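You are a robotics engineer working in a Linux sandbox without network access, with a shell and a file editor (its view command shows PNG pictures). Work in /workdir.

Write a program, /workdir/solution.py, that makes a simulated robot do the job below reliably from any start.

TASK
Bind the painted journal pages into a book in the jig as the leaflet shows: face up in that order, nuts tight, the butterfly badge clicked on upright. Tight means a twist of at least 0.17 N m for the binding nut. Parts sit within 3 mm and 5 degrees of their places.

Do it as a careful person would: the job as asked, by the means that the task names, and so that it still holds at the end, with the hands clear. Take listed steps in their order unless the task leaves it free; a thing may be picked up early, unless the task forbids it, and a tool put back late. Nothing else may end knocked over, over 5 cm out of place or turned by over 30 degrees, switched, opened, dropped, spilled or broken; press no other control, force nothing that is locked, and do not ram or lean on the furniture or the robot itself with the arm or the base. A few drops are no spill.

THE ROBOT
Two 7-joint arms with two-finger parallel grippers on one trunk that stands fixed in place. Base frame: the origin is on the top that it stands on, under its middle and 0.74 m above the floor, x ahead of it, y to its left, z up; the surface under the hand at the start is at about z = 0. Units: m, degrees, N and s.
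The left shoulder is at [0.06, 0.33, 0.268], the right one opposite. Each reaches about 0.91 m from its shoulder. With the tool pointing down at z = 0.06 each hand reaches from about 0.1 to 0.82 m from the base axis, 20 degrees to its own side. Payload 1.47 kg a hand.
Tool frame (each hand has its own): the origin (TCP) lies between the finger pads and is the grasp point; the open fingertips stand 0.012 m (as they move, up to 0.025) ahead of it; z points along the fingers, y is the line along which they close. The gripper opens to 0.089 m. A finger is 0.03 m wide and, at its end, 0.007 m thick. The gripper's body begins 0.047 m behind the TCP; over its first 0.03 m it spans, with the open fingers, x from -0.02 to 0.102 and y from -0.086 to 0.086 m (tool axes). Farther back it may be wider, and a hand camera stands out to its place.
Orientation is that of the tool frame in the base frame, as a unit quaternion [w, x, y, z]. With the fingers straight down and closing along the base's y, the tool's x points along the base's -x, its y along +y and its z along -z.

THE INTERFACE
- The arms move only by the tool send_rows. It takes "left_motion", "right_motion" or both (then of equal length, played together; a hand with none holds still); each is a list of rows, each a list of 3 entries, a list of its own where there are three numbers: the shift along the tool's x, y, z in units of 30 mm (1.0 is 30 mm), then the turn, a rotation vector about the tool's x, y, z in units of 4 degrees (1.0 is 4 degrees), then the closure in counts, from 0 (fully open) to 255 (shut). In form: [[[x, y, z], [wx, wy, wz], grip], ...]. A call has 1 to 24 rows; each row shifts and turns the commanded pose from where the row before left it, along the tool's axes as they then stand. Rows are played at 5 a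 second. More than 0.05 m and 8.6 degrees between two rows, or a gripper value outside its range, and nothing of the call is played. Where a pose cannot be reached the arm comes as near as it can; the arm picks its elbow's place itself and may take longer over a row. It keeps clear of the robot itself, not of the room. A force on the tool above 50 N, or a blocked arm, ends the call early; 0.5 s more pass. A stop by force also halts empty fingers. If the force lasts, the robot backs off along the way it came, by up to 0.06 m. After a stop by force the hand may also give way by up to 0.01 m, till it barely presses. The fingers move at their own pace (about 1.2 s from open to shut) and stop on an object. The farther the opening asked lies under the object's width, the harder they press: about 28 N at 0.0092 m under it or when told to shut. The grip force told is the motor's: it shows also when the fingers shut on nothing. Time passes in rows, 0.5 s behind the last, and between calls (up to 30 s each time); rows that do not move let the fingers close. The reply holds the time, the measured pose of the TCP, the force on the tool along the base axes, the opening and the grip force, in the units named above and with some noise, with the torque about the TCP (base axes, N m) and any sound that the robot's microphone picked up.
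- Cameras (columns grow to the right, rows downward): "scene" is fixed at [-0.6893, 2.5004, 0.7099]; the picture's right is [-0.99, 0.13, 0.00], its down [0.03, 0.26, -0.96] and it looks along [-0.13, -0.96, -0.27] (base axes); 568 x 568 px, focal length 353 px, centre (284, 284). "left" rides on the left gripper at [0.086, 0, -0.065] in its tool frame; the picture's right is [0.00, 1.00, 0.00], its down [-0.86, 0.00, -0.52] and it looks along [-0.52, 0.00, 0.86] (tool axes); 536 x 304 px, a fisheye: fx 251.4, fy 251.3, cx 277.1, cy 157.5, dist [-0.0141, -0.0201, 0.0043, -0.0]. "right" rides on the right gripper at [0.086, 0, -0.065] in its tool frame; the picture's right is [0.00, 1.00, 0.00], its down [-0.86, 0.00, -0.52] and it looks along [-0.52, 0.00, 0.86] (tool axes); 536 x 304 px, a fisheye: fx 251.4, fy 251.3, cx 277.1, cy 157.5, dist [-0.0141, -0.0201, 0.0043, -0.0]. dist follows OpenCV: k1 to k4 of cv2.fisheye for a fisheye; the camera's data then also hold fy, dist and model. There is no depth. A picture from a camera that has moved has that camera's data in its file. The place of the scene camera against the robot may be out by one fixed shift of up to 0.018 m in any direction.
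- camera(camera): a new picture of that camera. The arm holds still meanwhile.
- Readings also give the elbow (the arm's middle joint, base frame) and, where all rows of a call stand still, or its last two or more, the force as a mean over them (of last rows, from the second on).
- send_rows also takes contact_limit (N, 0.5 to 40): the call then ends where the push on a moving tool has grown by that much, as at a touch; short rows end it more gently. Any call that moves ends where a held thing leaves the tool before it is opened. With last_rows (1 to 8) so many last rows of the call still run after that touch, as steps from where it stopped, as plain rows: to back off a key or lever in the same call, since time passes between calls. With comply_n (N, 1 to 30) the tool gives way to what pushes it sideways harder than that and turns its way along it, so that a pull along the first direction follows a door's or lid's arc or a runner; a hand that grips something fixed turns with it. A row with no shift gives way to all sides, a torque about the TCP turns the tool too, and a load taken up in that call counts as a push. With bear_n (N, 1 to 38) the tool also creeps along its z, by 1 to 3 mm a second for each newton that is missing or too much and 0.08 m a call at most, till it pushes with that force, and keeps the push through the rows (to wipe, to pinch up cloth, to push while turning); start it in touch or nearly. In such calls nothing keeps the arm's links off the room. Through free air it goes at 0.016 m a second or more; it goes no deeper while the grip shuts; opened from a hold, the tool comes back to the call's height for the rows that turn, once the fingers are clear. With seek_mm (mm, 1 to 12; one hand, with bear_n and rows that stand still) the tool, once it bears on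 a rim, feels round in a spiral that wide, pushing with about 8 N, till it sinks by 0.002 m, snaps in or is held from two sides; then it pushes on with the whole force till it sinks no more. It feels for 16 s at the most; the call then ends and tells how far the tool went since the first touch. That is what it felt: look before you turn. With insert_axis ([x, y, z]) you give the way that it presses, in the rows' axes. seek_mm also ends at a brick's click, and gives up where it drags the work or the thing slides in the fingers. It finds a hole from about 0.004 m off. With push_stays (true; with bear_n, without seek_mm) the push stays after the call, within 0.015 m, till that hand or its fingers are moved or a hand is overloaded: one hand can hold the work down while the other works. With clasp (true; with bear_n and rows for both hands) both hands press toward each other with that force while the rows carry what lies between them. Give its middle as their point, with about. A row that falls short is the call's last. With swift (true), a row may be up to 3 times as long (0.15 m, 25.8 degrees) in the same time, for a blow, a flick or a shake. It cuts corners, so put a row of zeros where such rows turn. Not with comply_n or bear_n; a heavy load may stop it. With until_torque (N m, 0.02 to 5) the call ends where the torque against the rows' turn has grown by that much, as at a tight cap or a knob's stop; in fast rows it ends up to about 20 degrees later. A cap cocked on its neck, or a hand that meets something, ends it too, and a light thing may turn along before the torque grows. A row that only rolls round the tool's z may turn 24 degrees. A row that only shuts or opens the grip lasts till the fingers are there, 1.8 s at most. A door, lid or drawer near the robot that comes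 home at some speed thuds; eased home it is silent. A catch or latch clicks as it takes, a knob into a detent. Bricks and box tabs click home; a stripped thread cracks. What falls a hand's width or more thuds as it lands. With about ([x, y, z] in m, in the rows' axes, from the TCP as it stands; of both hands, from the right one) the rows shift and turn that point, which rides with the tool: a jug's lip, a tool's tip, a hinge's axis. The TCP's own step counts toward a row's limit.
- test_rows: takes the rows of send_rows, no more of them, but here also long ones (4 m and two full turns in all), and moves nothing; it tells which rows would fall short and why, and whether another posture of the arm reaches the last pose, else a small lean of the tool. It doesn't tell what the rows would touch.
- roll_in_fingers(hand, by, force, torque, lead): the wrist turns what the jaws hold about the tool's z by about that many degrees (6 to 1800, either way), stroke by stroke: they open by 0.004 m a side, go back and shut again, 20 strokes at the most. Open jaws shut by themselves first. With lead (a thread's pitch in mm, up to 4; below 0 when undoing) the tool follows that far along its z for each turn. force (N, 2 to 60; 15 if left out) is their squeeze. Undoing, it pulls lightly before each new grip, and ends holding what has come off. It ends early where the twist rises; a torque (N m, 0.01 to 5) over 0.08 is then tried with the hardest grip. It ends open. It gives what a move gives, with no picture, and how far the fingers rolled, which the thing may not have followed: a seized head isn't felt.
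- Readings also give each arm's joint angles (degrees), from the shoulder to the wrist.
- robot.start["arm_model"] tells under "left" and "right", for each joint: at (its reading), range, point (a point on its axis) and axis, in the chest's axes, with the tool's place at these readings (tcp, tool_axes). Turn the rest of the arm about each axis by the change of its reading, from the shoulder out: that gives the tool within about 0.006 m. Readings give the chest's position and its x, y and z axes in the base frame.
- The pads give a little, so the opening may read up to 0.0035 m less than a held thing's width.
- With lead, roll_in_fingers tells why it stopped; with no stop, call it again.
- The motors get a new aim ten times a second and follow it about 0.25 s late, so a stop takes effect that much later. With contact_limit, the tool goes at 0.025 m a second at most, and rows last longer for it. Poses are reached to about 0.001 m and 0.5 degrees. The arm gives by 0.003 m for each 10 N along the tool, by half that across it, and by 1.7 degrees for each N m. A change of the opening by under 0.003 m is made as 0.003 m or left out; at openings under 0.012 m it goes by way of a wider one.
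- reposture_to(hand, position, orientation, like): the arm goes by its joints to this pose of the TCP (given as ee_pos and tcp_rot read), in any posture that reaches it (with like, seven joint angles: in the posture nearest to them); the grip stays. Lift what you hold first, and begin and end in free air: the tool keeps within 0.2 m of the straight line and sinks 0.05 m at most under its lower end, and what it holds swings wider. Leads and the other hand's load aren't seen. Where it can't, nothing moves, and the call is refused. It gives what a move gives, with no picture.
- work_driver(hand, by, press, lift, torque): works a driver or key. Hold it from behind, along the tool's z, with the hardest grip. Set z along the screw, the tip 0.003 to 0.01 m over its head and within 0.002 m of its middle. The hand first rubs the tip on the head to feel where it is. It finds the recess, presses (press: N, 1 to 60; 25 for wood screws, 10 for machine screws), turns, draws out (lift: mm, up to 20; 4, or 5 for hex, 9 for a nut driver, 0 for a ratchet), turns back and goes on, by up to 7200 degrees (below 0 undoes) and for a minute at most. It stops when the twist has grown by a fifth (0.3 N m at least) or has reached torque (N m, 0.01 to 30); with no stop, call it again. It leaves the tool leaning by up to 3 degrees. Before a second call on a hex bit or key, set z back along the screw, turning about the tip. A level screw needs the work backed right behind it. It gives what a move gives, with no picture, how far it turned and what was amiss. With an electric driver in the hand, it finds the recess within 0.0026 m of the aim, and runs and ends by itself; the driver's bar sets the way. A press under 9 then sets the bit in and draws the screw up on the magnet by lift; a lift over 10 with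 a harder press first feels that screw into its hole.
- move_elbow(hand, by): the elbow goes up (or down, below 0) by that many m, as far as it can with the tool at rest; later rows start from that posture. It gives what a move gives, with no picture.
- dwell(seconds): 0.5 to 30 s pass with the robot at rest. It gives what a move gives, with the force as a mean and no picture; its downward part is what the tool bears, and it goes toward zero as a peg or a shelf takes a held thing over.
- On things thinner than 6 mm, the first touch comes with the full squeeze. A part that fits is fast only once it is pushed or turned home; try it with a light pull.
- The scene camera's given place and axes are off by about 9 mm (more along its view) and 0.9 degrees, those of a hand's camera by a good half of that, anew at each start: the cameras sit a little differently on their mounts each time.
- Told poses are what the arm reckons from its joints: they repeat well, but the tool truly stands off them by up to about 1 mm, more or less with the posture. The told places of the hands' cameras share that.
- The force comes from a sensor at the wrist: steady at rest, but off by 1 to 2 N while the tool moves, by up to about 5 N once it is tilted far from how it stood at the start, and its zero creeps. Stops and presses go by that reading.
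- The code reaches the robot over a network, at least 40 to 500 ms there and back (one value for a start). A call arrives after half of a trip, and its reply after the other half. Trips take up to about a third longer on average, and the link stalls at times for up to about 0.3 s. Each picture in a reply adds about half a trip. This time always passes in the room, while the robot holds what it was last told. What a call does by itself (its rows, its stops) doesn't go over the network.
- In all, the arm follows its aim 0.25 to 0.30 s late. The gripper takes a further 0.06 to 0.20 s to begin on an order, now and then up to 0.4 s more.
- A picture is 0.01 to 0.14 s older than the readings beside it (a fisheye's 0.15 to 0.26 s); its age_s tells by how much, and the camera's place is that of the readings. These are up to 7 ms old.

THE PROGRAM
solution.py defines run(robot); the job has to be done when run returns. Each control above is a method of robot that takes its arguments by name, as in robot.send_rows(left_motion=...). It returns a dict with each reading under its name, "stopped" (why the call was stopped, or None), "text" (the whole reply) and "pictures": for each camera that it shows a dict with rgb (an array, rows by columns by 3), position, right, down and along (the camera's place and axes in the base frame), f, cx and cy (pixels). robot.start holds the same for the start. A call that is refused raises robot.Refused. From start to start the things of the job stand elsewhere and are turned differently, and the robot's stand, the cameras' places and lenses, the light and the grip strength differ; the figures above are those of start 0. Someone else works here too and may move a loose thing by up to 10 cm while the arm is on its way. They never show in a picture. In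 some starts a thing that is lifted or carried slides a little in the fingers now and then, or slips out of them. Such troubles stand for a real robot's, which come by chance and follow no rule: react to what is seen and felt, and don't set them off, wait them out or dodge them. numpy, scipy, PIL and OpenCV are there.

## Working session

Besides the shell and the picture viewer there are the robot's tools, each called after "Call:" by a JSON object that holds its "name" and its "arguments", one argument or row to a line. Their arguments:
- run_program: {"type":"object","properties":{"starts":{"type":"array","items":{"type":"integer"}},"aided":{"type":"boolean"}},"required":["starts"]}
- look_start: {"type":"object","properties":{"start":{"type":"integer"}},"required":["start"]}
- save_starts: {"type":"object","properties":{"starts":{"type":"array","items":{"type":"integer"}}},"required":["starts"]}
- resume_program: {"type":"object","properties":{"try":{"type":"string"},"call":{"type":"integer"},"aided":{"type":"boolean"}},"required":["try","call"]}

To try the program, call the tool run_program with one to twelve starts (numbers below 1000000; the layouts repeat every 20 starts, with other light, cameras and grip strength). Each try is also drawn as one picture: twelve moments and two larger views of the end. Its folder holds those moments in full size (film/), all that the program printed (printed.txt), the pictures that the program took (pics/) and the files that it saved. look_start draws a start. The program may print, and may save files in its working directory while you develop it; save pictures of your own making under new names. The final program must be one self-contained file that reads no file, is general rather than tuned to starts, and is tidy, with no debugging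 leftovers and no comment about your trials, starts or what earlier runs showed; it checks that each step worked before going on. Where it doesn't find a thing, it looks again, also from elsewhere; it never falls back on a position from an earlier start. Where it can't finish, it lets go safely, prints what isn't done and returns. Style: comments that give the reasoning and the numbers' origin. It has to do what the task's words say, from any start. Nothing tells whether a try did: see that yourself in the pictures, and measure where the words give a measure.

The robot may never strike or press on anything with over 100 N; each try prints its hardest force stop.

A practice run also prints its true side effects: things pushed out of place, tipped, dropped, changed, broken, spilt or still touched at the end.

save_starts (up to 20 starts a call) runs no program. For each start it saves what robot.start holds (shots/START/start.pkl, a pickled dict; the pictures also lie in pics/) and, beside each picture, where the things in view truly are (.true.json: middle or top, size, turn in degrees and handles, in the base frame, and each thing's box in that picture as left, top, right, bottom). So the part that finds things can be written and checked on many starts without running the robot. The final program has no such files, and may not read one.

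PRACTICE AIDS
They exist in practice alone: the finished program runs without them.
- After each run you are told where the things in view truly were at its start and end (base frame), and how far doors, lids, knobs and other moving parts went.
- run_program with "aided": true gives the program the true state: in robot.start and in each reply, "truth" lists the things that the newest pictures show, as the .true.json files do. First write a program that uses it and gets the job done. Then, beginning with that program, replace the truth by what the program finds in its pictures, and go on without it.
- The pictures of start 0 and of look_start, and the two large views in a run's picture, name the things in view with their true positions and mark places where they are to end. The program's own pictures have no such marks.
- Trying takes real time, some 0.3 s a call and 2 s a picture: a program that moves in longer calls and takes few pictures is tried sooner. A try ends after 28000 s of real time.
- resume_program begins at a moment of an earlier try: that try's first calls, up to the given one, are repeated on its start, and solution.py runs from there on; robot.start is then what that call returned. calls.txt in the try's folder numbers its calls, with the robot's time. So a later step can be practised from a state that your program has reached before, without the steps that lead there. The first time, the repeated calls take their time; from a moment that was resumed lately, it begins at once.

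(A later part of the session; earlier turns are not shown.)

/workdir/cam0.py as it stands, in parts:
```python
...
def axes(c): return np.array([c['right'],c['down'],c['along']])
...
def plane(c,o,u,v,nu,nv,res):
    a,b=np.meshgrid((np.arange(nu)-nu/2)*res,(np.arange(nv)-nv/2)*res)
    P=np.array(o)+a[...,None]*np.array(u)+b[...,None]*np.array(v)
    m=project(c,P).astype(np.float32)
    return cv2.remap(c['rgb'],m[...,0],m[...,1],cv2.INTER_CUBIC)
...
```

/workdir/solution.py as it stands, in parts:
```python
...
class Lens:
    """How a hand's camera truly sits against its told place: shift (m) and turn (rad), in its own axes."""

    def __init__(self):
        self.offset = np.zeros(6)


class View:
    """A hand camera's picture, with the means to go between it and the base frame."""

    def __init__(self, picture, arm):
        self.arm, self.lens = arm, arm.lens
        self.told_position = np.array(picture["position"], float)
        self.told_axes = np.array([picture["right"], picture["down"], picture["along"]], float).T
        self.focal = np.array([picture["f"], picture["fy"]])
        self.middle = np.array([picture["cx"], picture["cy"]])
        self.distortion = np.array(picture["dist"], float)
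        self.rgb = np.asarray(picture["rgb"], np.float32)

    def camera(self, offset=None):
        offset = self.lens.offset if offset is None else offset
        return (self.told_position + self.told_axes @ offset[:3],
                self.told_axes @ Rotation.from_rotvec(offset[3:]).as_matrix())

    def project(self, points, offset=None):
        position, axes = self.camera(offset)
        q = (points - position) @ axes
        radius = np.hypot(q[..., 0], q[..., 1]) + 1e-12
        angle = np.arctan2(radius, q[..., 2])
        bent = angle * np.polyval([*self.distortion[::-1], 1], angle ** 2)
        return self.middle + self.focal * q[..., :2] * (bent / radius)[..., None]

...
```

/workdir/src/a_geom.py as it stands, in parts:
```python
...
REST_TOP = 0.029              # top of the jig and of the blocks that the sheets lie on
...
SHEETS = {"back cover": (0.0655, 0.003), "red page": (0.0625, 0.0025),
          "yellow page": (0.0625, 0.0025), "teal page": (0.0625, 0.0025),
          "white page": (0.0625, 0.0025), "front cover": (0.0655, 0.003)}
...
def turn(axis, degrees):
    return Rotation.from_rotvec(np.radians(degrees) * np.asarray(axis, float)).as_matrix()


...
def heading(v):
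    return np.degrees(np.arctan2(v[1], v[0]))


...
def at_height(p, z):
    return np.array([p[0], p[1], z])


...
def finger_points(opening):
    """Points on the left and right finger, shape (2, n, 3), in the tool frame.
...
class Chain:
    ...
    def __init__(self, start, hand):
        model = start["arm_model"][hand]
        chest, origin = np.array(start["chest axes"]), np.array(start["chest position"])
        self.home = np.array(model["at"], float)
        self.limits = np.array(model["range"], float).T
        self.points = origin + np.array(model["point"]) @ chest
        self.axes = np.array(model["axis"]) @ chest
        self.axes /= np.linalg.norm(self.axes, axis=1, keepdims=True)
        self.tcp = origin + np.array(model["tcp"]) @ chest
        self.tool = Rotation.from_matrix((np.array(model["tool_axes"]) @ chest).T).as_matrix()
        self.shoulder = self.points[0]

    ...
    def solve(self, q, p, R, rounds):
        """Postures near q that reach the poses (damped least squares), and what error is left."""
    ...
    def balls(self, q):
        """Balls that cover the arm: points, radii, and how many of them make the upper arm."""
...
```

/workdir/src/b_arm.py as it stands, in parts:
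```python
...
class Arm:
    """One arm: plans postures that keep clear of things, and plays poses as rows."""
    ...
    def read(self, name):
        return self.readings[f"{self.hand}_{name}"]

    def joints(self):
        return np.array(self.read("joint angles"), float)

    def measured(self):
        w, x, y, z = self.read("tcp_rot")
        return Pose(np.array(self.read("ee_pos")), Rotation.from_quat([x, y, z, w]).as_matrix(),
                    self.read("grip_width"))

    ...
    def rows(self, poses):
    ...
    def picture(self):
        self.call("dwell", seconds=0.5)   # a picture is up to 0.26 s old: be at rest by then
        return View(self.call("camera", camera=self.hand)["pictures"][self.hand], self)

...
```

```bash
cd /workdir/src; cat > c_view.py <<'EOF'


# ---------------------------------------------------------------------------------------------
# Pictures
# ---------------------------------------------------------------------------------------------
class Lens:
    """How a hand's camera truly sits against its told place: shift (m) and turn (rad), in its own axes."""

    def __init__(self):
        self.offset = np.zeros(6)


class Frame(NamedTuple):
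    """A place and axes; for a part, the middle of its top face, with y toward the spine."""
    p: np.ndarray
    R: np.ndarray

    def point(self, local):
        local = np.asarray(local, float)
        return self.p + local @ self.R[:, :local.shape[-1]].T

    def local(self, point):
        return (point - self.p) @ self.R

    def moved(self, by):
        """Shifted (m) and turned (rad) by six numbers, along its own axes."""
        return Frame(self.point(by[:3]), self.R @ Rotation.from_rotvec(by[3:]).as_matrix())

    @property
    def yaw(self):
        return heading(self.R[:, 0])


def level(p, z, yaw=0.0):
    return Frame(at_height(p, z), turn(Z, yaw))


class View:
    """A hand camera's picture, with the means to go between it and the base frame."""

    def __init__(self, picture, arm):
        self.lens = arm.lens
        self.told_position = np.array(picture["position"], float)
        self.told_axes = np.array([picture["right"], picture["down"], picture["along"]], float).T
        self.focal = np.array([picture["f"], picture["fy"]])
        self.middle = np.array([picture["cx"], picture["cy"]])
        self.distortion = np.array(picture["dist"], float)
        self.rgb = cv2.GaussianBlur(np.asarray(picture["rgb"], np.float32), (0, 0), 0.6)
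        self.free = self.unblocked(arm)

    def camera(self, offset=None):
        offset = self.lens.offset if offset is None else offset
        return Frame(self.told_position, self.told_axes).moved(offset)

    def project(self, points, offset=None):
        q = self.camera(offset).local(points)
        radius = np.hypot(q[..., 0], q[..., 1]) + 1e-12
        angle = np.arctan2(radius, q[..., 2])
        bent = angle * np.polyval([*self.distortion[::-1], 1], angle ** 2)
        return self.middle + self.focal * q[..., :2] * (bent / radius)[..., None]

    def unblocked(self, arm):
        """1 where the picture shows the scene, 0 on the robot and outside the lens's circle."""
        free = np.zeros(self.rgb.shape[:2], np.uint8)
        cv2.circle(free, tuple(int(v) for v in self.middle), int(self.focal[0]), 1, -1)
        hand = arm.measured()
        for finger in finger_points(hand.opening):
            for part in (finger[:40], finger[32:]):
                hull = cv2.convexHull(np.int32(self.project(hand.p + part @ hand.R.T)))
                cv2.fillPoly(free, [hull], 0)
                cv2.polylines(free, [hull], True, 0, 9)
        for some_arm, count in ((arm, 11), (arm.other, None)):
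            points, radii, _ = some_arm.chain.balls(some_arm.joints()[None])
            for point, radius in zip(points[0, :count], radii):
                q = self.camera().local(point)
                if q[2] > radius:
                    size = self.focal[0] * np.arcsin(radius / np.linalg.norm(q))
                    cv2.circle(free, tuple(int(v) for v in self.project(point)), int(size), 0, -1)
        return free.astype(np.float32)

    def sample(self, pixels):
        """Colours at an array (rows, columns, 2) of pixels, and whether each shows the scene."""
        u, v = np.float32(np.moveaxis(pixels, -1, 0))
        return (cv2.remap(self.rgb, u, v, cv2.INTER_CUBIC, borderMode=cv2.BORDER_REPLICATE),
                cv2.remap(self.free, u, v, cv2.INTER_LINEAR) > 0.99)

    def flat(self, plane, half, pitch):
        """The picture laid onto a plane: [i, j] shows plane.point((grid_x[i], grid_y[j]))."""
        grid = np.stack(np.meshgrid(*[np.arange(-round(h / pitch), round(h / pitch) + 1) * pitch for h in half],
                                    indexing="ij"), -1)
        return (*self.sample(self.project(plane.point(grid))), grid)


def tints(rgb):
    """Log brightness, redness and yellowness. A shadow changes only the first, so it weighs less."""
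    r, g, b = np.moveaxis(np.log(np.maximum(rgb, 0) + 12), -1, 0)
    return np.stack([0.5 * (r + g + b) / 3, r - g, (r + g) / 2 - b], -1).astype(np.float32)


def peaks(score, least, apart):
    """Indices of the local maxima above least, the highest first."""
    top = cv2.dilate(score, np.ones((apart, apart), np.uint8))
    return sorted(map(tuple, np.argwhere((score >= top) & (score > least))), key=lambda i: -score[i])


def find_rectangles(view, plane, half, reach, yaws, pitch, least=0.5):
    """Rectangles of a known size within reach of plane's origin: (score, frame), the best first.

    Each side counts in three pieces, and each piece up to 1 by the step in colour across it: that
    way one strong edge is not enough, and a piece that is hidden does little harm.
    """
    found = []
    size = np.round(np.array(half) / pitch).astype(int)
    for yaw in yaws:
        frame = Frame(plane.p, plane.R @ turn(Z, yaw))
        span = np.abs(turn(Z, yaw)[:2, :2]) @ reach + half + 3 * pitch
        rgb, free, grid = view.flat(frame, span, pitch)
        colour = tints(rgb)
        score, pieces = 0, 0
        for axis in (0, 1):
            step = np.roll(colour, 1, axis) - np.roll(colour, -1, axis)
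            step *= (np.roll(free, 1, axis) & np.roll(free, -1, axis))[..., None]
            count = 3 if size[1 - axis] > size[axis] / 2 else 1
            length = 2 * size[1 - axis] // count
            mean = cv2.blur(step, (length, 1) if axis == 0 else (1, length))
            strength = np.linalg.norm(mean, axis=-1)
            strength /= strength + 0.1
            for side, along in product((-1, 1), np.arange(count) - count // 2):
                score = score + np.roll(strength, (side * size[axis], along * length), (axis, 1 - axis))
                pieces += 1
        inner = (slice(size[0] + 2, -size[0] - 2), slice(size[1] + 2, -size[1] - 2))
        score, grid = score[inner] / pieces, grid[inner]
        found += [(score[i], Frame(frame.point(grid[i]), frame.R)) for i in peaks(score, least, 9)]
    return strongest(found, 0.012)


def strongest(found, apart):
    kept = []
    for item in sorted(found, key=lambda item: -item[0]):
        if all(np.linalg.norm(item[1].p - other[1].p) > apart for other in kept):
            kept.append(item)
    return kept


class Outline(NamedTuple):
    """Points on the edges of a part's top face, their outward normals, and the depth of the wall below."""
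    points: np.ndarray
    normals: np.ndarray
    walls: np.ndarray

    def __add__(self, other):
        return Outline(*[np.concatenate(pair) for pair in zip(self, other)])

    def seen_from(self, frame, camera):
        """The points in the base frame; where a wall faces the camera, its foot is the edge seen."""
        facing = np.sum((frame.local(camera)[:2] - self.points) * self.normals, 1) > 0
        return np.column_stack([self.points, -self.walls * facing])


def rectangle(half, wall, share=0.9):
    points, normals = [], []
    for axis, side in product((0, 1), (-1, 1)):
        for s in np.linspace(-share, share, max(4, int(half[1 - axis] / 0.0025))):
            points.append(np.roll([side * half[axis], s * half[1 - axis]], axis))
            normals.append(np.roll([side, 0], axis))
    return Outline(np.array(points), np.array(normals, float), np.full(len(points), wall))


def circle(radius, wall=0.0, centre=(0, 0), count=16):
    angles = np.arange(count) * 2 * np.pi / count
    normals = np.column_stack([np.cos(angles), np.sin(angles)])
    return Outline(centre + radius * normals, normals, np.full(count, wall))


def find_edges(view, outline, frame, offset, reach):
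    """Look across the outline, up to reach pixels to each side, for the edge that it stands for."""
    local = outline.seen_from(frame, view.camera(offset).p)
    pixels = view.project(frame.point(local), offset)
    tangents = np.column_stack([-outline.normals[:, 1], outline.normals[:, 0], 0 * outline.walls])
    along = view.project(frame.point(local + 0.001 * tangents), offset) - pixels
    along /= np.linalg.norm(along, axis=1, keepdims=True)
    across = along[:, ::-1] * [1, -1]
    steps = np.arange(-reach - 1, reach + 1.1, 0.5)
    rgb, free = view.sample(pixels[:, None] + steps[:, None] * across[:, None])
    slope = np.linalg.norm(rgb[:, 2:] - rgb[:, :-2], axis=-1)
    best = 1 + np.argmax(slope[:, 1:-1] / (1 + (steps[2:-2] / (2 * reach)) ** 2), 1)
    before, peak, after = (np.take_along_axis(slope, best[:, None] + k, 1)[:, 0] for k in (-1, 0, 1))
    true_peak = (peak >= before) & (peak >= after)
    shift = steps[best + 1] + 0.25 * true_peak * (after - before) / (2 * peak - before - after + 1e-6)
    weight = free.all(1) * true_peak * peak ** 2 / (peak ** 2 + (0.04 * np.median(view.rgb)) ** 2)
    return local, pixels + shift[:, None] * across, across, weight, free.all(1)


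def fit(views, outline, frame, spread, lens_spread=None, reaches=(4, 2, 1.5)):
    """Lay an outline onto the edges in the views, starting from frame.

    spread holds how far the six numbers of the pose may be off (0: known). With lens_spread the
    camera's offset is found, too. Returns the frame, the share of the visible outline that lies
    on an edge, and the offset.
    """
    scale = np.concatenate([spread, np.zeros(6) if lens_spread is None else lens_spread])
    first_offset, x = views[0].lens.offset, np.zeros(12)

    def state(x):
        return frame.moved((x * scale)[:6]), first_offset + (x * scale)[6:]

    def misses(x, edges):
        pose, offset = state(x)
        return np.concatenate([np.sum((view.project(pose.point(local), offset) - target) * across, 1)
                               for view, (local, target, across, _, _) in zip(views, edges)])

    for reach in reaches:
        edges = [find_edges(view, outline, *state(x), reach) for view in views]
        weight = np.concatenate([edge[3] for edge in edges])
        for _ in range(4):
            miss = misses(x, edges)
            J = np.column_stack([(misses(x + 1e-3 * e, edges) - miss) / 1e-3 if s else 0 * miss
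                                 for e, s in zip(np.eye(12), scale)])
            # Half a pixel of scatter; points far off the rest lie on some other edge.
            w = weight / 0.5 ** 2 / (1 + (miss / (reach / 3)) ** 2) ** 2
            x = x - np.linalg.solve(J.T @ (w[:, None] * J) + np.eye(12), J.T @ (w * miss) + x)
    visible = sum(edge[4].sum() for edge in edges)
    share = np.sum(weight * (np.abs(misses(x, edges)) < 0.8)) / max(visible, len(weight) / 2)
    return state(x)[0], share, state(x)[1]


def flat_spread(shift, degrees):
    return np.array([shift, shift, 0, 0, 0, np.radians(degrees)])


def patch(view, frame, points):
    """The colours at points of a frame's plane, as far as they are visible."""
    rgb, free = view.sample(view.project(frame.point(points)).reshape(1, -1, 2))
    return rgb[free]
EOF
cd ..; cat > vdev.py <<'EOF'
import pickle,glob,sys,types
src=''.join(open(f'/workdir/src/{n}.py').read() for n in ['a_geom','b_arm','c_view']+[n[:-3] for n in sorted(__import__('os').listdir('/workdir/src')) if n[0] in 'd'])
exec(src)
np.set_printoptions(precision=4,suppress=True,linewidth=170)
def load(path):
    D=pickle.load(open(path,'rb')); readings=dict(D['start']); rb=types.SimpleNamespace(start=D['start'])
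    L,A=[Arm(rb,h,readings,lambda:[]) for h in ('left','right')]; L.other,A.other=A,L
    arms=dict(left=L,right=A)
    def view(e):
        readings.update(e['readings']); v=View(e['pic'],arms[e['hand']]); v.tag=e['tag']; v.hand=e['hand']; v.pose=arms[e['hand']].measured(); return v
    return D,arms,view
def T(D,name): return [t for t in D['T'] if name in t['name']]
FILES=sorted(glob.glob('/workdir/runs/02[0-2]_*/data.pkl'),key=lambda f:int(f.split('start')[1].split('/')[0]))
def sid(f): return int(f.split('start')[1].split('/')[0])
def mosaic(ims,cols,out='a',scale=1):
    ims=[cv2.resize(np.clip(i,0,255).astype(np.uint8),None,fx=scale,fy=scale,interpolation=cv2.INTER_CUBIC) for i in ims]
    h=max(i.shape[0] for i in ims); w=max(i.shape[1] for i in ims)
    ims=[cv2.copyMakeBorder(i,0,h-i.shape[0]+2,0,w-i.shape[1]+2,0) for i in ims]
    while len(ims)%cols: ims.append(np.zeros_like(ims[0]))
    cv2.imwrite(f'/workdir/view/{out}.png',np.vstack([np.hstack(ims[i:i+cols]) for i in range(0,len(ims),cols)])[:,:,::-1])
EOF
cat > v1.py <<'EOF'
from vdev import *
import time
ims=[]
for f in FILES:
    D,arms,view=load(f); J=np.array(T(D,'back')[0]['centre'])
    for h in ('left','right'):
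        V=[view(e) for e in D['log'] if e['hand']==h and e['tag']=='cal']
        half=np.array([.0655,.0655]); t0=time.time()
        fr=[find_rectangles(v,level(J,.032),half,np.array([.02,.02]),(-2,0,2),0.001)[0] for v in V]
        O=rectangle(half,.003,0.6)
        F=level(np.mean([x[1].p for x in fr],0),.032)
        # per-view targets
        fs=[fit([v],O,x[1],np.array([.005,.005,.005,.01,.01,.02]))[0] for v,x in zip(V,fr)]
        d=np.mean([v.told_axes.T@(F.p-x.p)*[1,1,1] for v,x in zip(V,fs)],0)
        arms[h].lens.offset=np.r_[d,0,0,0]
        F,sh,off=fit(V,O,F,flat_spread(.01,3),np.array([.005]*3+[.01]*3),(4,3,2,1.5))
        arms[h].lens.offset=off
        o=''
        for e in D['log']:
            if e['hand']==h and ('page' in e['tag'] or 'front' in e['tag']):
                v=view(e); t=T(D,e['tag'])[0]; hs,th=(.0655,.003) if 'front' in e['tag'] else (.0625,.0025)
                r=find_rectangles(v,level(t['centre'],.029+th),np.array([hs,hs]),np.array([.03,.03]),np.arange(-8,9,2),0.001)
                G,s,_=fit([v],rectangle([hs,hs],th),r[0][1],flat_spread(.003,2))
                o+=' %s %.2f %.2f (%.1f %.1f %.1f)'%(e['tag'][:1],r[0][0],s,*((G.p-t['centre'])[:2]*1000),G.yaw-90-t['yaw'])
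        print(sid(f),h[0],'%.2f'%min(x[0] for x in fr),'err',((F.p-J)[:2]*1000).round(1),'%.1f'%F.yaw,'%.2f'%sh,(off[:3]*1000).round(1),np.degrees(off[3:]).round(2),o)
        if sid(f) in(0,3): 
            for e in D['log']:
                if e['hand']==h and e['tag']=='survey': v=view(e); ims.append(v.rgb*(0.5+0.5*v.free[...,None])+60*(1-v.free[...,None])*[0,1,0])
mosaic(ims,3,scale=0.8)
EOF
time python3 v1.py
```

```text
0 l 0.52 err [0.3 1. ] -0.4 0.94 [-6.6 -0.2 -6.8] [-0.07 -0.03 -0.02] 
0 r 0.70 err [0.5 0. ] 0.1 0.93 [ 2.9 -6.8 -4. ] [-0.47  0.09  0.06]  r 0.83 0.78 (0.5 0.3 0.0) y 0.77 0.84 (0.2 0.2 0.0) t 0.80 0.65 (0.4 -0.2 0.0) w 0.62 0.89 (0.1 0.3 0.1) f 0.69 0.98 (0.6 0.3 0.1)
1 l 0.73 err [-0.1  0.7] -0.1 0.91 [ 1.7 -3.3 -2.8] [0.14 0.12 0.08] Traceback (most recent call last):
  File "/workdir/v1.py", line 23, in <module>
    G,s,_=fit([v],rectangle([hs,hs],th),r[0][1],flat_spread(.003,2))
                                        ~^^^
IndexError: list index out of range

real	0m1.466s
user	0m1.592s
sys	0m0.068s
```

```bash
cd /workdir; sed -i 's/np.array(\[.02,.02\]),(-2,0,2),0.001)/np.array([.02,.02]),(-2,0,2),0.002)/; s/np.arange(-8,9,2),0.001)/np.arange(-8,9,2),0.001,0.3)/' v1.py; time python3 v1.py
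```

```text
0 l 0.66 err [0.3 1. ] -0.4 0.92 [-6.7 -0.2 -6.8] [-0.07 -0.01 -0.02] 
0 r 0.79 err [0.5 0. ] 0.1 0.93 [ 2.9 -6.7 -4. ] [-0.46  0.1   0.06]  r 0.83 0.76 (0.5 0.3 0.0) y 0.77 0.81 (0.2 0.2 0.0) t 0.80 0.67 (0.4 -0.2 0.0) w 0.62 0.93 (0.1 0.3 0.1) f 0.69 0.93 (0.6 0.3 0.1)
1 l 0.80 err [-0.1  0.7] -0.1 0.88 [ 1.6 -3.4 -2.8] [0.13 0.14 0.08] 
1 r 0.67 err [-0.5 -0.4] -0.0 0.81 [-6.6  3.1  2.6] [ 0.87 -0.05  0.13]  r 0.56 0.48 (-0.5 0.9 0.2) y 0.58 0.51 (-2.4 0.5 0.2) t 0.59 0.31 (-8.4 -1.0 -1.0) w 0.44 0.44 (-1.0 20.1 1.1) f 0.58 0.55 (-3.8 2.2 0.2)
2 l 0.78 err [ 1.5 -0. ] 0.1 0.86 [ 1.7 -0.6 -1.2] [-0.08 -0.05  0.03] 
2 r 0.70 err [-0.3  0.4] 0.1 0.83 [3.2 2.6 1.7] [ 0.47  0.13 -0.01]  r 0.59 0.35 (-2.6 1.3 -3.6) y 0.58 0.42 (-1.9 0.8 -0.0) t 0.60 0.38 (-1.5 0.5 -1.8) w 0.45 0.40 (5.4 17.3 2.0) f 0.51 0.55 (-9.2 -1.5 0.4)
3 l 0.79 err [ 0.  -0.4] -0.6 0.90 [ 1.1 -0.1 -1.6] [-0.18  0.11  0.11] 
3 r 0.67 err [4.  3.9] -0.2 0.68 [ 1.7 -3.2  5.3] [-0.13  0.02 -0.01]  r 0.58 0.49 (-4.1 -3.5 -0.3) y 0.60 0.55 (3.4 2.7 -0.2) t 0.63 0.33 (-4.5 4.0 -2.4) w 0.43 0.40 (5.0 22.1 1.1) f 0.58 0.56 (-4.8 -3.9 -0.3)
4 l 0.80 err [-1.  -0.2] 0.3 0.92 [3.  2.1 4.2] [-0.67  0.13  0.12] 
4 r 0.64 err [-0.2  1. ] 0.5 0.86 [-1.5  4.9 -3.4] [-0.53 -0.03 -0.03]  r 0.79 0.72 (1.2 0.2 0.4) y 0.76 0.69 (-0.9 2.0 0.1) t 0.75 0.70 (-1.7 1.0 -0.1) w 0.55 0.56 (-0.7 2.3 0.7) f 0.70 0.88 (0.8 0.8 0.4)
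5 l 0.68 err [-0.6  0.6] 0.6 0.91 [-1.3 -3.4  6.6] [-0.05 -0.16 -0.06] 
5 r 0.69 err [ 0.  -0.1] 0.1 0.77 [11.8  1.3  2.4] [0.7  0.3  0.14]  r 0.62 0.44 (-1.1 2.3 -0.0) y 0.61 0.49 (-0.7 0.3 -0.0) t 0.63 0.43 (2.0 6.2 -1.3) w 0.44 0.35 (9.7 16.6 0.4) f 0.46 0.51 (10.3 -7.1 0.2)
7 l 0.67 err [-0.5  0.3] 0.2 0.74 [-0.1 -5.   1.6] [0.03 0.18 0.09] 
7 r 0.81 err [-1.2  0.9] 0.3 0.89 [ 3.4 -4.  -2.8] [0.29 0.22 0.18]  r 0.81 0.68 (-0.2 1.4 0.1) y 0.77 0.78 (-1.1 0.8 0.1) t 0.77 0.68 (-0.8 -0.3 0.3) w 0.61 0.93 (-1.1 0.3 0.1) f 0.68 0.92 (0.0 1.5 0.2)
8 l 0.82 err [-0.8  0.5] -0.1 0.96 [0.4 6.5 3.7] [ 0.39 -0.2  -0.23] 
8 r 0.80 err [0.5 0.9] -0.1 0.92 [3.2 0.7 2.5] [0.09 0.17 0.1 ]  r 0.80 0.72 (0.9 0.7 -0.1) y 0.77 0.79 (0.2 1.2 -0.1) t 0.79 0.80 (0.6 0.9 -0.2) w 0.59 0.84 (0.4 1.0 -0.1) f 0.70 0.97 (0.7 0.8 -0.0)
9 l 0.82 err [ 0.7 -0.3] 0.0 0.95 [-0.2  2.7  4.7] [-0.6   0.23  0.2 ] 
9 r 0.70 err [-0.2 -0.5] 0.5 0.94 [ 4.4  0.5 -4.2] [-0.21  0.26  0.14]  r 0.82 0.92 (0.3 -0.5 0.4) y 0.79 0.80 (-0.8 -0.1 0.4) t 0.80 0.76 (-0.1 -0.7 0.6) w 0.64 0.92 (-0.4 -0.4 0.4) f 0.75 0.91 (-0.0 -0.3 0.4)
11 l 0.78 err [0.2 0.4] 0.5 0.91 [1.5 4.8 1.2] [-0.38  0.13  0.08] 
11 r 0.80 err [ 0.4 -0.2] 0.1 0.92 [-4.6 -2.7 -2.2] [ 0.17 -0.22 -0.1 ]  r 0.81 0.72 (0.5 -0.2 0.0) y 0.76 0.83 (0.5 -0.0 -0.0) t 0.78 0.63 (0.3 -0.1 0.0) w 0.62 0.91 (0.5 -0.1 0.1) f 0.68 0.91 (0.5 -0.1 0.1)
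12 l 0.65 err [-0.6  0.3] 0.1 0.79 [ 7.1  8.3 -1.6] [0.98 0.28 0.15] 
12 r 0.78 err [0.3 0.2] 0.0 0.86 [-4.7  1.2 -1.3] [-0.32 -0.18 -0.24]  r 0.81 0.66 (0.2 0.1 0.1) y 0.78 0.79 (-0.0 -0.0 -0.0) t 0.79 0.77 (0.2 0.2 -0.0) w 0.59 0.75 (0.3 0.0 0.0) f 0.69 0.94 (0.3 0.3 0.1)
14 l 0.68 err [1.1 0.5] 0.2 0.91 [-0.3 -1.3 -6.5] [-0.02  0.68  0.55] 
14 r 0.68 err [ 0.8 -0.2] -0.2 0.82 [0.9 6.  4.3] [ 0.08 -0.34 -0.21]  r 0.59 0.51 (3.3 -6.3 -0.2) y 0.62 0.44 (-1.4 5.5 -0.1) t 0.63 0.36 (-3.7 -2.0 -1.5) w 0.43 0.54 (0.2 -9.8 -0.1) f 0.50 0.50 (-2.3 1.6 0.1)
real	0m6.652s
user	0m6.783s
sys	0m0.076s
```

View /workdir/view/a.png

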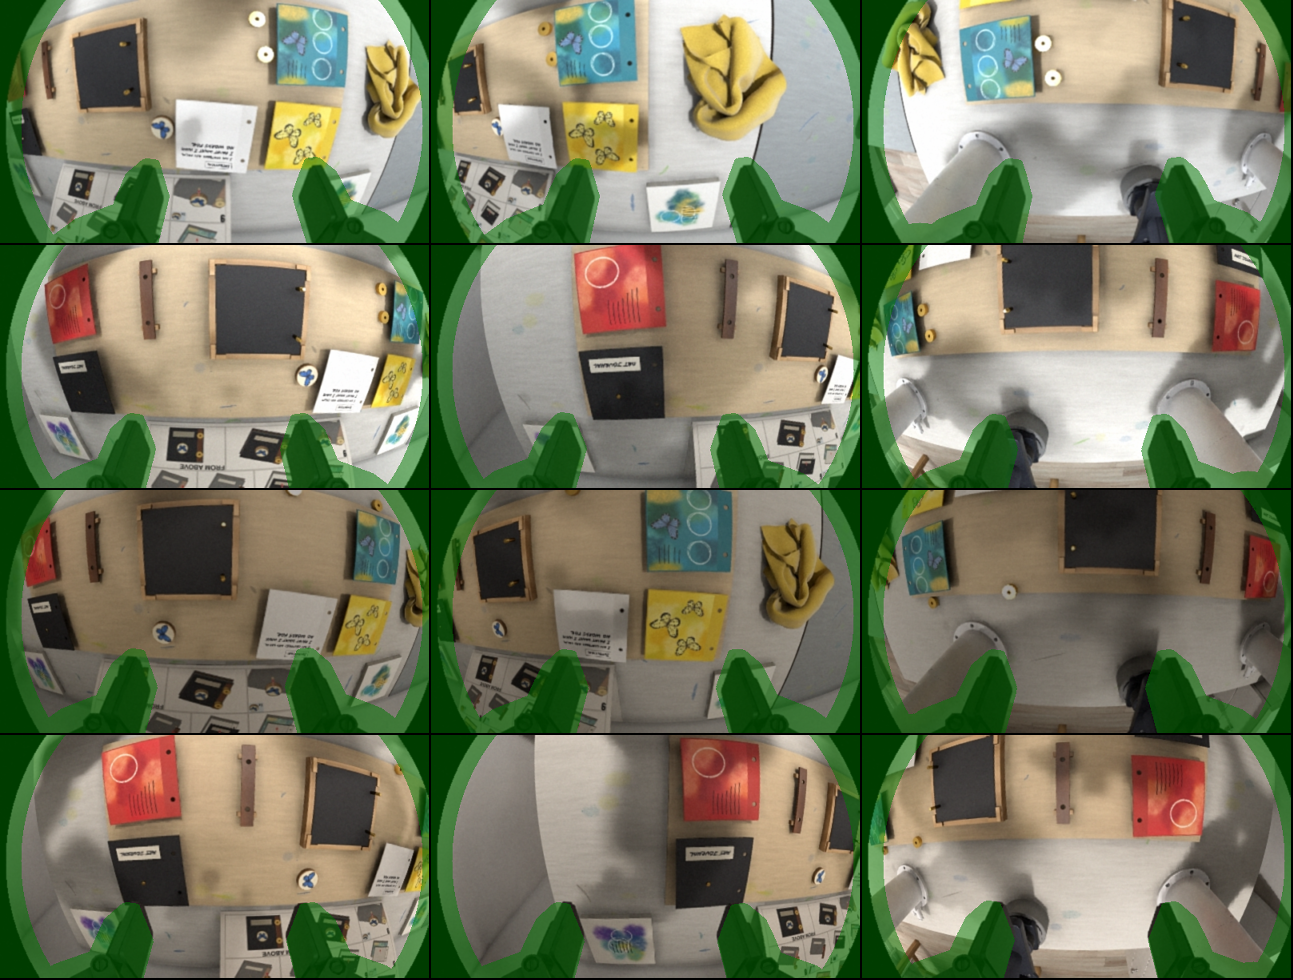

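```bash
cd /workdir/src; cat > d_parts.py <<'EOF'


# ---------------------------------------------------------------------------------------------
# Finding the parts
# ---------------------------------------------------------------------------------------------
def calibrate(views, near):
    """Find the camera's true offset from pictures of the back cover with the wrist rolled between them.

    The cover's size and height are known, so each picture tells where the camera was against it;
    only one offset makes the cover come out at the same place in all. Returns that place, or None.
    """
    half, thick = SHEETS["back cover"]
    top = REST_TOP + thick
    outline = rectangle((half, half), thick, share=0.6)   # the jig's fences hide the corners
    seen = []
    for view in views:
        # A camera that sits higher than told makes the cover seem lower, so try several heights.
        found = [item for dz in np.arange(-0.015, 0.016, 0.003) for item in find_rectangles(
            view, level(near.p, top + dz, near.yaw), np.full(2, half), np.full(2, 0.025), (-1.5, 0, 1.5), 0.002)]
        if not found:
            return None
        best = max(found, key=lambda item: item[0])[1]
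        seen.append(fit([view], outline, best, np.array([0.005, 0.005, 0.005, 0.01, 0.01, 0.02]))[0])
    cover = level(np.mean([frame.p for frame in seen], 0), top, np.mean([frame.yaw for frame in seen]))
    lens = views[0].lens
    lens.offset[:3] += np.mean([(cover.p - frame.p) @ view.told_axes for view, frame in zip(views, seen)], 0)
    cover, share, lens.offset = fit(views, outline, cover, flat_spread(0.01, 3),
                                    np.array([0.005] * 3 + [0.01] * 3), (4, 3, 2, 1.5))
    return cover if share > 0.6 else None
EOF
cd ..; cat >> vdev.py <<'EOF'
def cal(D,arms,view):
    J=np.array(T(D,'back')[0]['centre']); out={}
    for h in arms:
        out[h]=calibrate([view(e) for e in D['log'] if e['hand']==h and e['tag']=='cal'],level(J+[.004,-.004,0],.032,1))
    return out
EOF
cat > v1.py <<'EOF'
from vdev import *
import time
C={}
for f in FILES:
    D,arms,view=load(f); J=np.array(T(D,'back')[0]['centre']); Fs=cal(D,arms,view); C[f]={h:arms[h].lens.offset for h in arms}
    for h in ('left','right'):
        F=Fs[h]; off=arms[h].lens.offset
        o=''
        for e in D['log']:
            if e['hand']==h and ('page' in e['tag'] or 'front' in e['tag']):
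                v=view(e); t=T(D,e['tag'])[0]; hs,th=(.0655,.003) if 'front' in e['tag'] else (.0625,.0025)
                r=find_rectangles(v,level(t['centre'],.029+th),np.array([hs,hs]),np.array([.03,.03]),np.arange(-8,9,2),0.0015,0.3)
                G,s,_=fit([v],rectangle([hs,hs],th),r[0][1],flat_spread(.003,2))
                o+=' %s %.2f %.2f (%.1f %.1f %.1f)'%(e['tag'][:1],r[0][0],s,*((G.p-t['centre'])[:2]*1000),G.yaw-90-t['yaw'])
        print(sid(f),h[0],'err',((F.p-J)[:2]*1000).round(1),'%.1f'%F.yaw,(off[:3]*1000).round(1),np.degrees(off[3:]).round(2),o)
pickle.dump(C,open('cal.pkl','wb'))
EOF
time python3 v1.py
```

```text
0 l err [0.3 1. ] -0.4 [-6.6 -0.2 -6.8] [-0.06 -0.03 -0.02] 
0 r err [0.5 0. ] 0.1 [ 2.9 -6.7 -4. ] [-0.45  0.1   0.06]  r 0.85 0.81 (0.5 0.3 0.0) y 0.84 0.81 (0.2 0.2 0.0) t 0.83 0.67 (0.4 -0.1 0.0) w 0.73 0.93 (0.1 0.3 0.1) f 0.76 0.96 (0.6 0.3 0.1)
1 l err [-0.1  0.7] -0.1 [ 1.7 -3.3 -2.8] [0.15 0.12 0.08] 
1 r err [-0.5 -0.3] -0.1 [ -3.8  -4.3 -12.9] [-0.3   0.16  0.21]  r 0.85 0.89 (-0.6 -0.2 -0.0) y 0.83 0.84 (-0.7 -0.6 -0.0) t 0.81 0.80 (-0.3 -0.5 -0.1) w 0.68 0.95 (-0.8 -0.5 -0.1) f 0.76 0.92 (-0.5 0.2 -0.0)
2 l err [ 1.5 -0. ] 0.1 [ 1.7 -0.6 -1.2] [-0.08 -0.05  0.01] 
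2 r err [-0.2  0.4] 0.1 [ -0.2  -4.1 -13.9] [-0.54 -0.02 -0.  ]  r 0.84 0.70 (0.9 0.1 0.2) y 0.83 0.72 (-1.2 0.8 0.1) t 0.81 0.79 (-1.1 0.2 0.0) w 0.71 0.86 (-0.6 0.5 0.1) f 0.77 0.90 (0.9 0.5 0.1)
3 l err [ 0.  -0.4] -0.7 [ 1.2 -0.2 -1.6] [-0.2   0.1   0.14] 
3 r err [-0.4 -0.3] -0.2 [ 1.7 -2.6 -8.4] [-0.29  0.02 -0.02]  r 0.85 0.88 (-0.2 -0.3 -0.3) y 0.84 0.84 (-0.3 -0.1 -0.2) t 0.82 0.82 (-0.6 -0.2 -0.3) w 0.73 0.84 (-0.2 0.0 -0.2) f 0.78 0.94 (-0.2 -0.5 -0.2)
4 l err [-1.  -0.2] 0.3 [3.  2.  4.2] [-0.69  0.14  0.1 ] 
4 r err [-0.2  1. ] 0.5 [-1.4  4.9 -3.4] [-0.53 -0.03 -0.08]  r 0.83 0.73 (1.1 0.2 0.5) y 0.83 0.69 (-0.9 1.9 0.3) t 0.80 0.67 (-1.7 0.9 0.0) w 0.71 0.42 (-1.3 1.4 0.5) f 0.75 0.79 (0.8 0.8 0.5)
5 l err [-0.6  0.6] 0.7 [-1.3 -3.3  6.6] [-0.04 -0.14 -0.09] 
5 r err [ 0.  -0.2] 0.0 [  8.2  -5.4 -13.6] [-0.29  0.33  0.22]  r 0.85 0.72 (0.1 0.3 0.2) y 0.83 0.77 (0.0 0.2 0.2) t 0.79 0.74 (0.2 -0.5 -0.0) w 0.72 0.89 (-0.4 -0.5 0.1) f 0.74 0.89 (-0.6 -0.2 0.1)
7 l err [-0.5  0.3] 0.3 [-0.9  1.  -7.5] [ 0.16  0.03 -0.03] 
7 r err [-1.1  0.9] 0.3 [ 3.5 -4.  -2.7] [0.28 0.2  0.16]  r 0.85 0.67 (-0.2 1.4 0.2) y 0.83 0.83 (-1.2 0.8 0.1) t 0.79 0.72 (-0.9 -0.3 0.3) w 0.71 0.85 (-1.0 0.3 0.1) f 0.76 0.91 (0.0 1.4 0.2)
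8 l err [-0.8  0.5] -0.1 [0.4 6.5 3.7] [ 0.39 -0.21 -0.22] 
8 r err [0.5 0.9] -0.1 [3.2 0.7 2.5] [0.09 0.16 0.1 ]  r 0.84 0.72 (0.9 0.7 -0.0) y 0.84 0.76 (0.2 1.2 -0.1) t 0.80 0.86 (0.6 0.9 -0.2) w 0.72 0.81 (0.4 1.0 -0.1) f 0.74 0.95 (0.7 0.8 -0.0)
9 l err [ 0.7 -0.3] 0.0 [-0.3  2.7  4.8] [-0.61  0.24  0.19] 
9 r err [-0.2 -0.5] 0.5 [ 4.3  0.5 -4.2] [-0.21  0.28  0.13]  r 0.85 0.91 (0.3 -0.5 0.4) y 0.83 0.81 (-0.8 -0.1 0.5) t 0.83 0.76 (-0.1 -0.7 0.6) w 0.74 0.90 (-0.4 -0.4 0.4) f 0.80 0.92 (-0.0 -0.3 0.4)
11 l err [0.2 0.4] 0.5 [1.4 4.7 1.2] [-0.38  0.15  0.07] 
11 r err [ 0.4 -0.2] 0.1 [-4.7 -2.6 -2.2] [ 0.19 -0.21 -0.11]  r 0.85 0.75 (0.5 -0.2 0.0) y 0.83 0.84 (0.5 -0.0 -0.0) t 0.82 0.63 (0.3 -0.1 -0.0) w 0.73 0.92 (0.5 -0.1 0.1) f 0.76 0.96 (0.5 -0.0 0.1)
12 l err [-0.6  0.1] 0.1 [  3.7   1.7 -17.3] [-0.09  0.19  0.16] 
12 r err [0.3 0.2] 0.0 [-4.6  1.2 -1.2] [-0.32 -0.21 -0.25]  r 0.85 0.71 (0.3 0.1 0.1) y 0.83 0.75 (-0.0 -0.0 -0.0) t 0.81 0.81 (0.2 0.2 0.0) w 0.72 0.76 (0.3 -0.0 0.1) f 0.76 0.94 (0.3 0.3 0.1)
14 l err [1.1 0.5] 0.3 [-0.2 -1.3 -6.5] [-0.03  0.67  0.53] 
14 r err [ 0.8 -0.2] -0.3 [  0.5   1.5 -12.3] [-0.17  0.08  0.06]  r 0.84 0.88 (0.9 -0.3 -0.4) y 0.83 0.84 (0.5 0.0 -0.3) t 0.80 0.72 (1.2 -0.5 -0.1) w 0.72 0.84 (0.7 -0.3 -0.3) f 0.76 0.92 (0.8 -0.0 -0.3)
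real	0m9.177s
user	0m9.301s
sys	0m0.072s
```

```bash
cd /workdir/src; sed -i 's/np.arange(-0.015, 0.016, 0.003)/np.arange(-0.027, 0.028, 0.003)/; s/np.full(2, 0.025), (-1.5, 0, 1.5), 0.002)\]/np.full(2, 0.035), (-1.5, 0, 1.5), 0.002)]/' d_parts.py
python3 - <<'EOF'
s=open('c_view.py').read()
s=s.replace('''def strongest(found, apart):''','''def find_discs(view, plane, radius, reach, least=0.3):
    """Discs of a known size within reach of plane's origin: (score, frame), the best first.

    An edge counts as far as it runs round the middle, so that mere pattern scores little.
    """
    pitch = 0.001
    rgb, free, grid = view.flat(plane, np.asarray(reach) + radius + 3 * pitch, pitch)
    colour = cv2.GaussianBlur(tints(rgb), (0, 0), 0.8)
    dx, dy = (np.roll(colour, 1, axis) - np.roll(colour, -1, axis) for axis in (0, 1))
    xx, xy, yy = (np.sum(a * b, -1) * free for a, b in ((dx, dx), (dx, dy), (dy, dy)))
    score, normals = 0, circle(radius, count=24).normals
    for c, s in normals:
        radial = np.sqrt(np.abs(c * c * xx + 2 * c * s * xy + s * s * yy))
        strength = np.maximum(radial - np.sqrt(np.abs(xx + yy - radial ** 2)), 0)
        shift = (-round(radius * c / pitch), -round(radius * s / pitch))
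        score = score + np.roll(strength / (strength + 0.04), shift, (0, 1))
    rim = round(radius / pitch) + 2
    inner = (slice(rim, -rim),) * 2
    score, grid = np.float32(score * free / len(normals))[inner], grid[inner]
    return [(score[i], Frame(plane.point(grid[i]), plane.R)) for i in peaks(score, least, 11)]


def strongest(found, apart):''')
open('c_view.py','w').write(s)
EOF
cat >> d_parts.py <<'EOF'


def disc_points(inner, outer, centre=(0, 0)):
    return np.vstack([circle(radius, centre=centre).points for radius in np.linspace(inner, outer, 3)])


def hole_darkness(view, frame, centre, radius):
    """By what share the darkest spot near centre is darker than the face around it."""
    spot, face = (patch(view, frame, disc_points(*span, centre)) for span in ((0, radius), (radius + 0.003, radius + 0.005)))
    if len(spot) < 48 or len(face) < 24:
        return 0.0
    return 1 - np.percentile(spot.mean(1), 15) / np.percentile(face.mean(1) + 1, 30)


def sheet_name(view, frame):
    """Tell the sheets apart by their colour against the light wood and table around them."""
    grid = np.array(list(product(np.linspace(-0.1, 0.1, 41), repeat=2)))
    reach = np.abs(grid).max(1)
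    face, around = patch(view, frame, grid[reach < 0.058]), patch(view, frame, grid[reach > 0.08])
    if len(face) < 250 or len(around) < 100:
        return None
    red, green, blue = np.median(face, 0)
    light = np.percentile(around.mean(1), 70)
    if red > 1.7 * green:
        return "red page"
    if green > 1.3 * red:
        return "teal page"
    if blue < 0.5 * green:
        return "yellow page"
    if max(red, green, blue) < 0.6 * light:
        label = np.mean(face.mean(1) > (red + green + blue) / 3 + 0.3 * light)
        return "front cover" if label > 0.03 else "back cover"
    return "white page" if blue > 0.82 * red else None
EOF
cd ..; cat > v2.py <<'EOF'
from vdev import *
import time
C=pickle.load(open('cal.pkl','rb')); rows=[]; ims=[]
for f in FILES:
    D,arms,view=load(f); J=np.array(T(D,'back')[0]['centre'])
    for h in arms: arms[h].lens.offset=C[f][h]
    o=''
    for k,e in enumerate(D['log']):
        if e['tag']!='survey': continue
        v=view(e); c=v.camera().p
        for hs,z in ((.0625,.0315),(.0655,.032)):
            for s,F in find_rectangles(v,level([.28,c[1]],z),np.array([hs,hs]),np.array([.2,.35]),np.arange(-7.5,8,2.5),0.002,0.62):
                n=sheet_name(v,F)
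                t=min(D['T'],key=lambda t:np.linalg.norm(np.array(t['centre'][:2])-F.p[:2])); d=np.linalg.norm(np.array(t['centre'][:2])-F.p[:2])
                if n and SHEETS[n][0]==hs: rows.append((sid(f),n,t['name'] if d<.004 else 'FALSE%.0f'%(d*1000),s))
import collections
G=collections.defaultdict(list)
for s,n,t,sc in rows: G[(n,t if 'FALSE' not in t else 'FALSE')].append((round(float(sc),2),s,t[5:] if 'FALSE' in t else ''))
for k in sorted(G):
    best=collections.defaultdict(float)
    for sc,s,_ in G[k]: best[s]=max(best[s],sc)
    print(k,len(G[k]),'starts',len(best),'min of best',min(best.values()),'max',sorted(G[k])[-4:])
EOF
time python3 v2.py
```

```text
('back cover', 'FALSE') 2 starts 2 min of best 0.75 max [(0.75, 7, '4'), (0.78, 3, '4')]
('back cover', 'back cover') 45 starts 12 min of best 0.77 max [(0.8, 1, ''), (0.8, 3, ''), (0.8, 8, ''), (0.81, 9, '')]
('front cover', 'FALSE') 3 starts 3 min of best 0.62 max [(0.62, 1, '17'), (0.62, 2, '27'), (0.64, 3, '18')]
('front cover', 'front cover') 23 starts 12 min of best 0.72 max [(0.79, 0, ''), (0.79, 2, ''), (0.79, 14, ''), (0.81, 9, '')]
('red page', 'FALSE') 35 starts 11 min of best 0.63 max [(0.67, 3, '27'), (0.67, 3, '28'), (0.67, 9, '31'), (0.67, 11, '28')]
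('red page', 'red painted page') 31 starts 12 min of best 0.78 max [(0.84, 1, ''), (0.84, 3, ''), (0.84, 3, ''), (0.84, 3, '')]
('teal page', 'FALSE') 31 starts 12 min of best 0.66 max [(0.7, 8, '29'), (0.7, 12, '29'), (0.71, 11, '31'), (0.73, 7, '4')]
('teal page', 'teal painted page') 27 starts 12 min of best 0.76 max [(0.8, 8, ''), (0.8, 11, ''), (0.81, 8, ''), (0.81, 9, '')]
('white page', 'white intention page') 29 starts 12 min of best 0.64 max [(0.71, 9, ''), (0.71, 9, ''), (0.72, 5, ''), (0.72, 9, '')]
('yellow page', 'FALSE') 54 starts 12 min of best 0.66 max [(0.71, 4, '29'), (0.71, 5, '29'), (0.71, 9, '29'), (0.79, 7, '4')]
('yellow page', 'yellow butterfly page') 24 starts 12 min of best 0.74 max [(0.83, 12, ''), (0.84, 3, ''), (0.84, 5, ''), (0.84, 8, '')]
real	0m17.297s
user	0m16.443s
sys	0m2.987s
```

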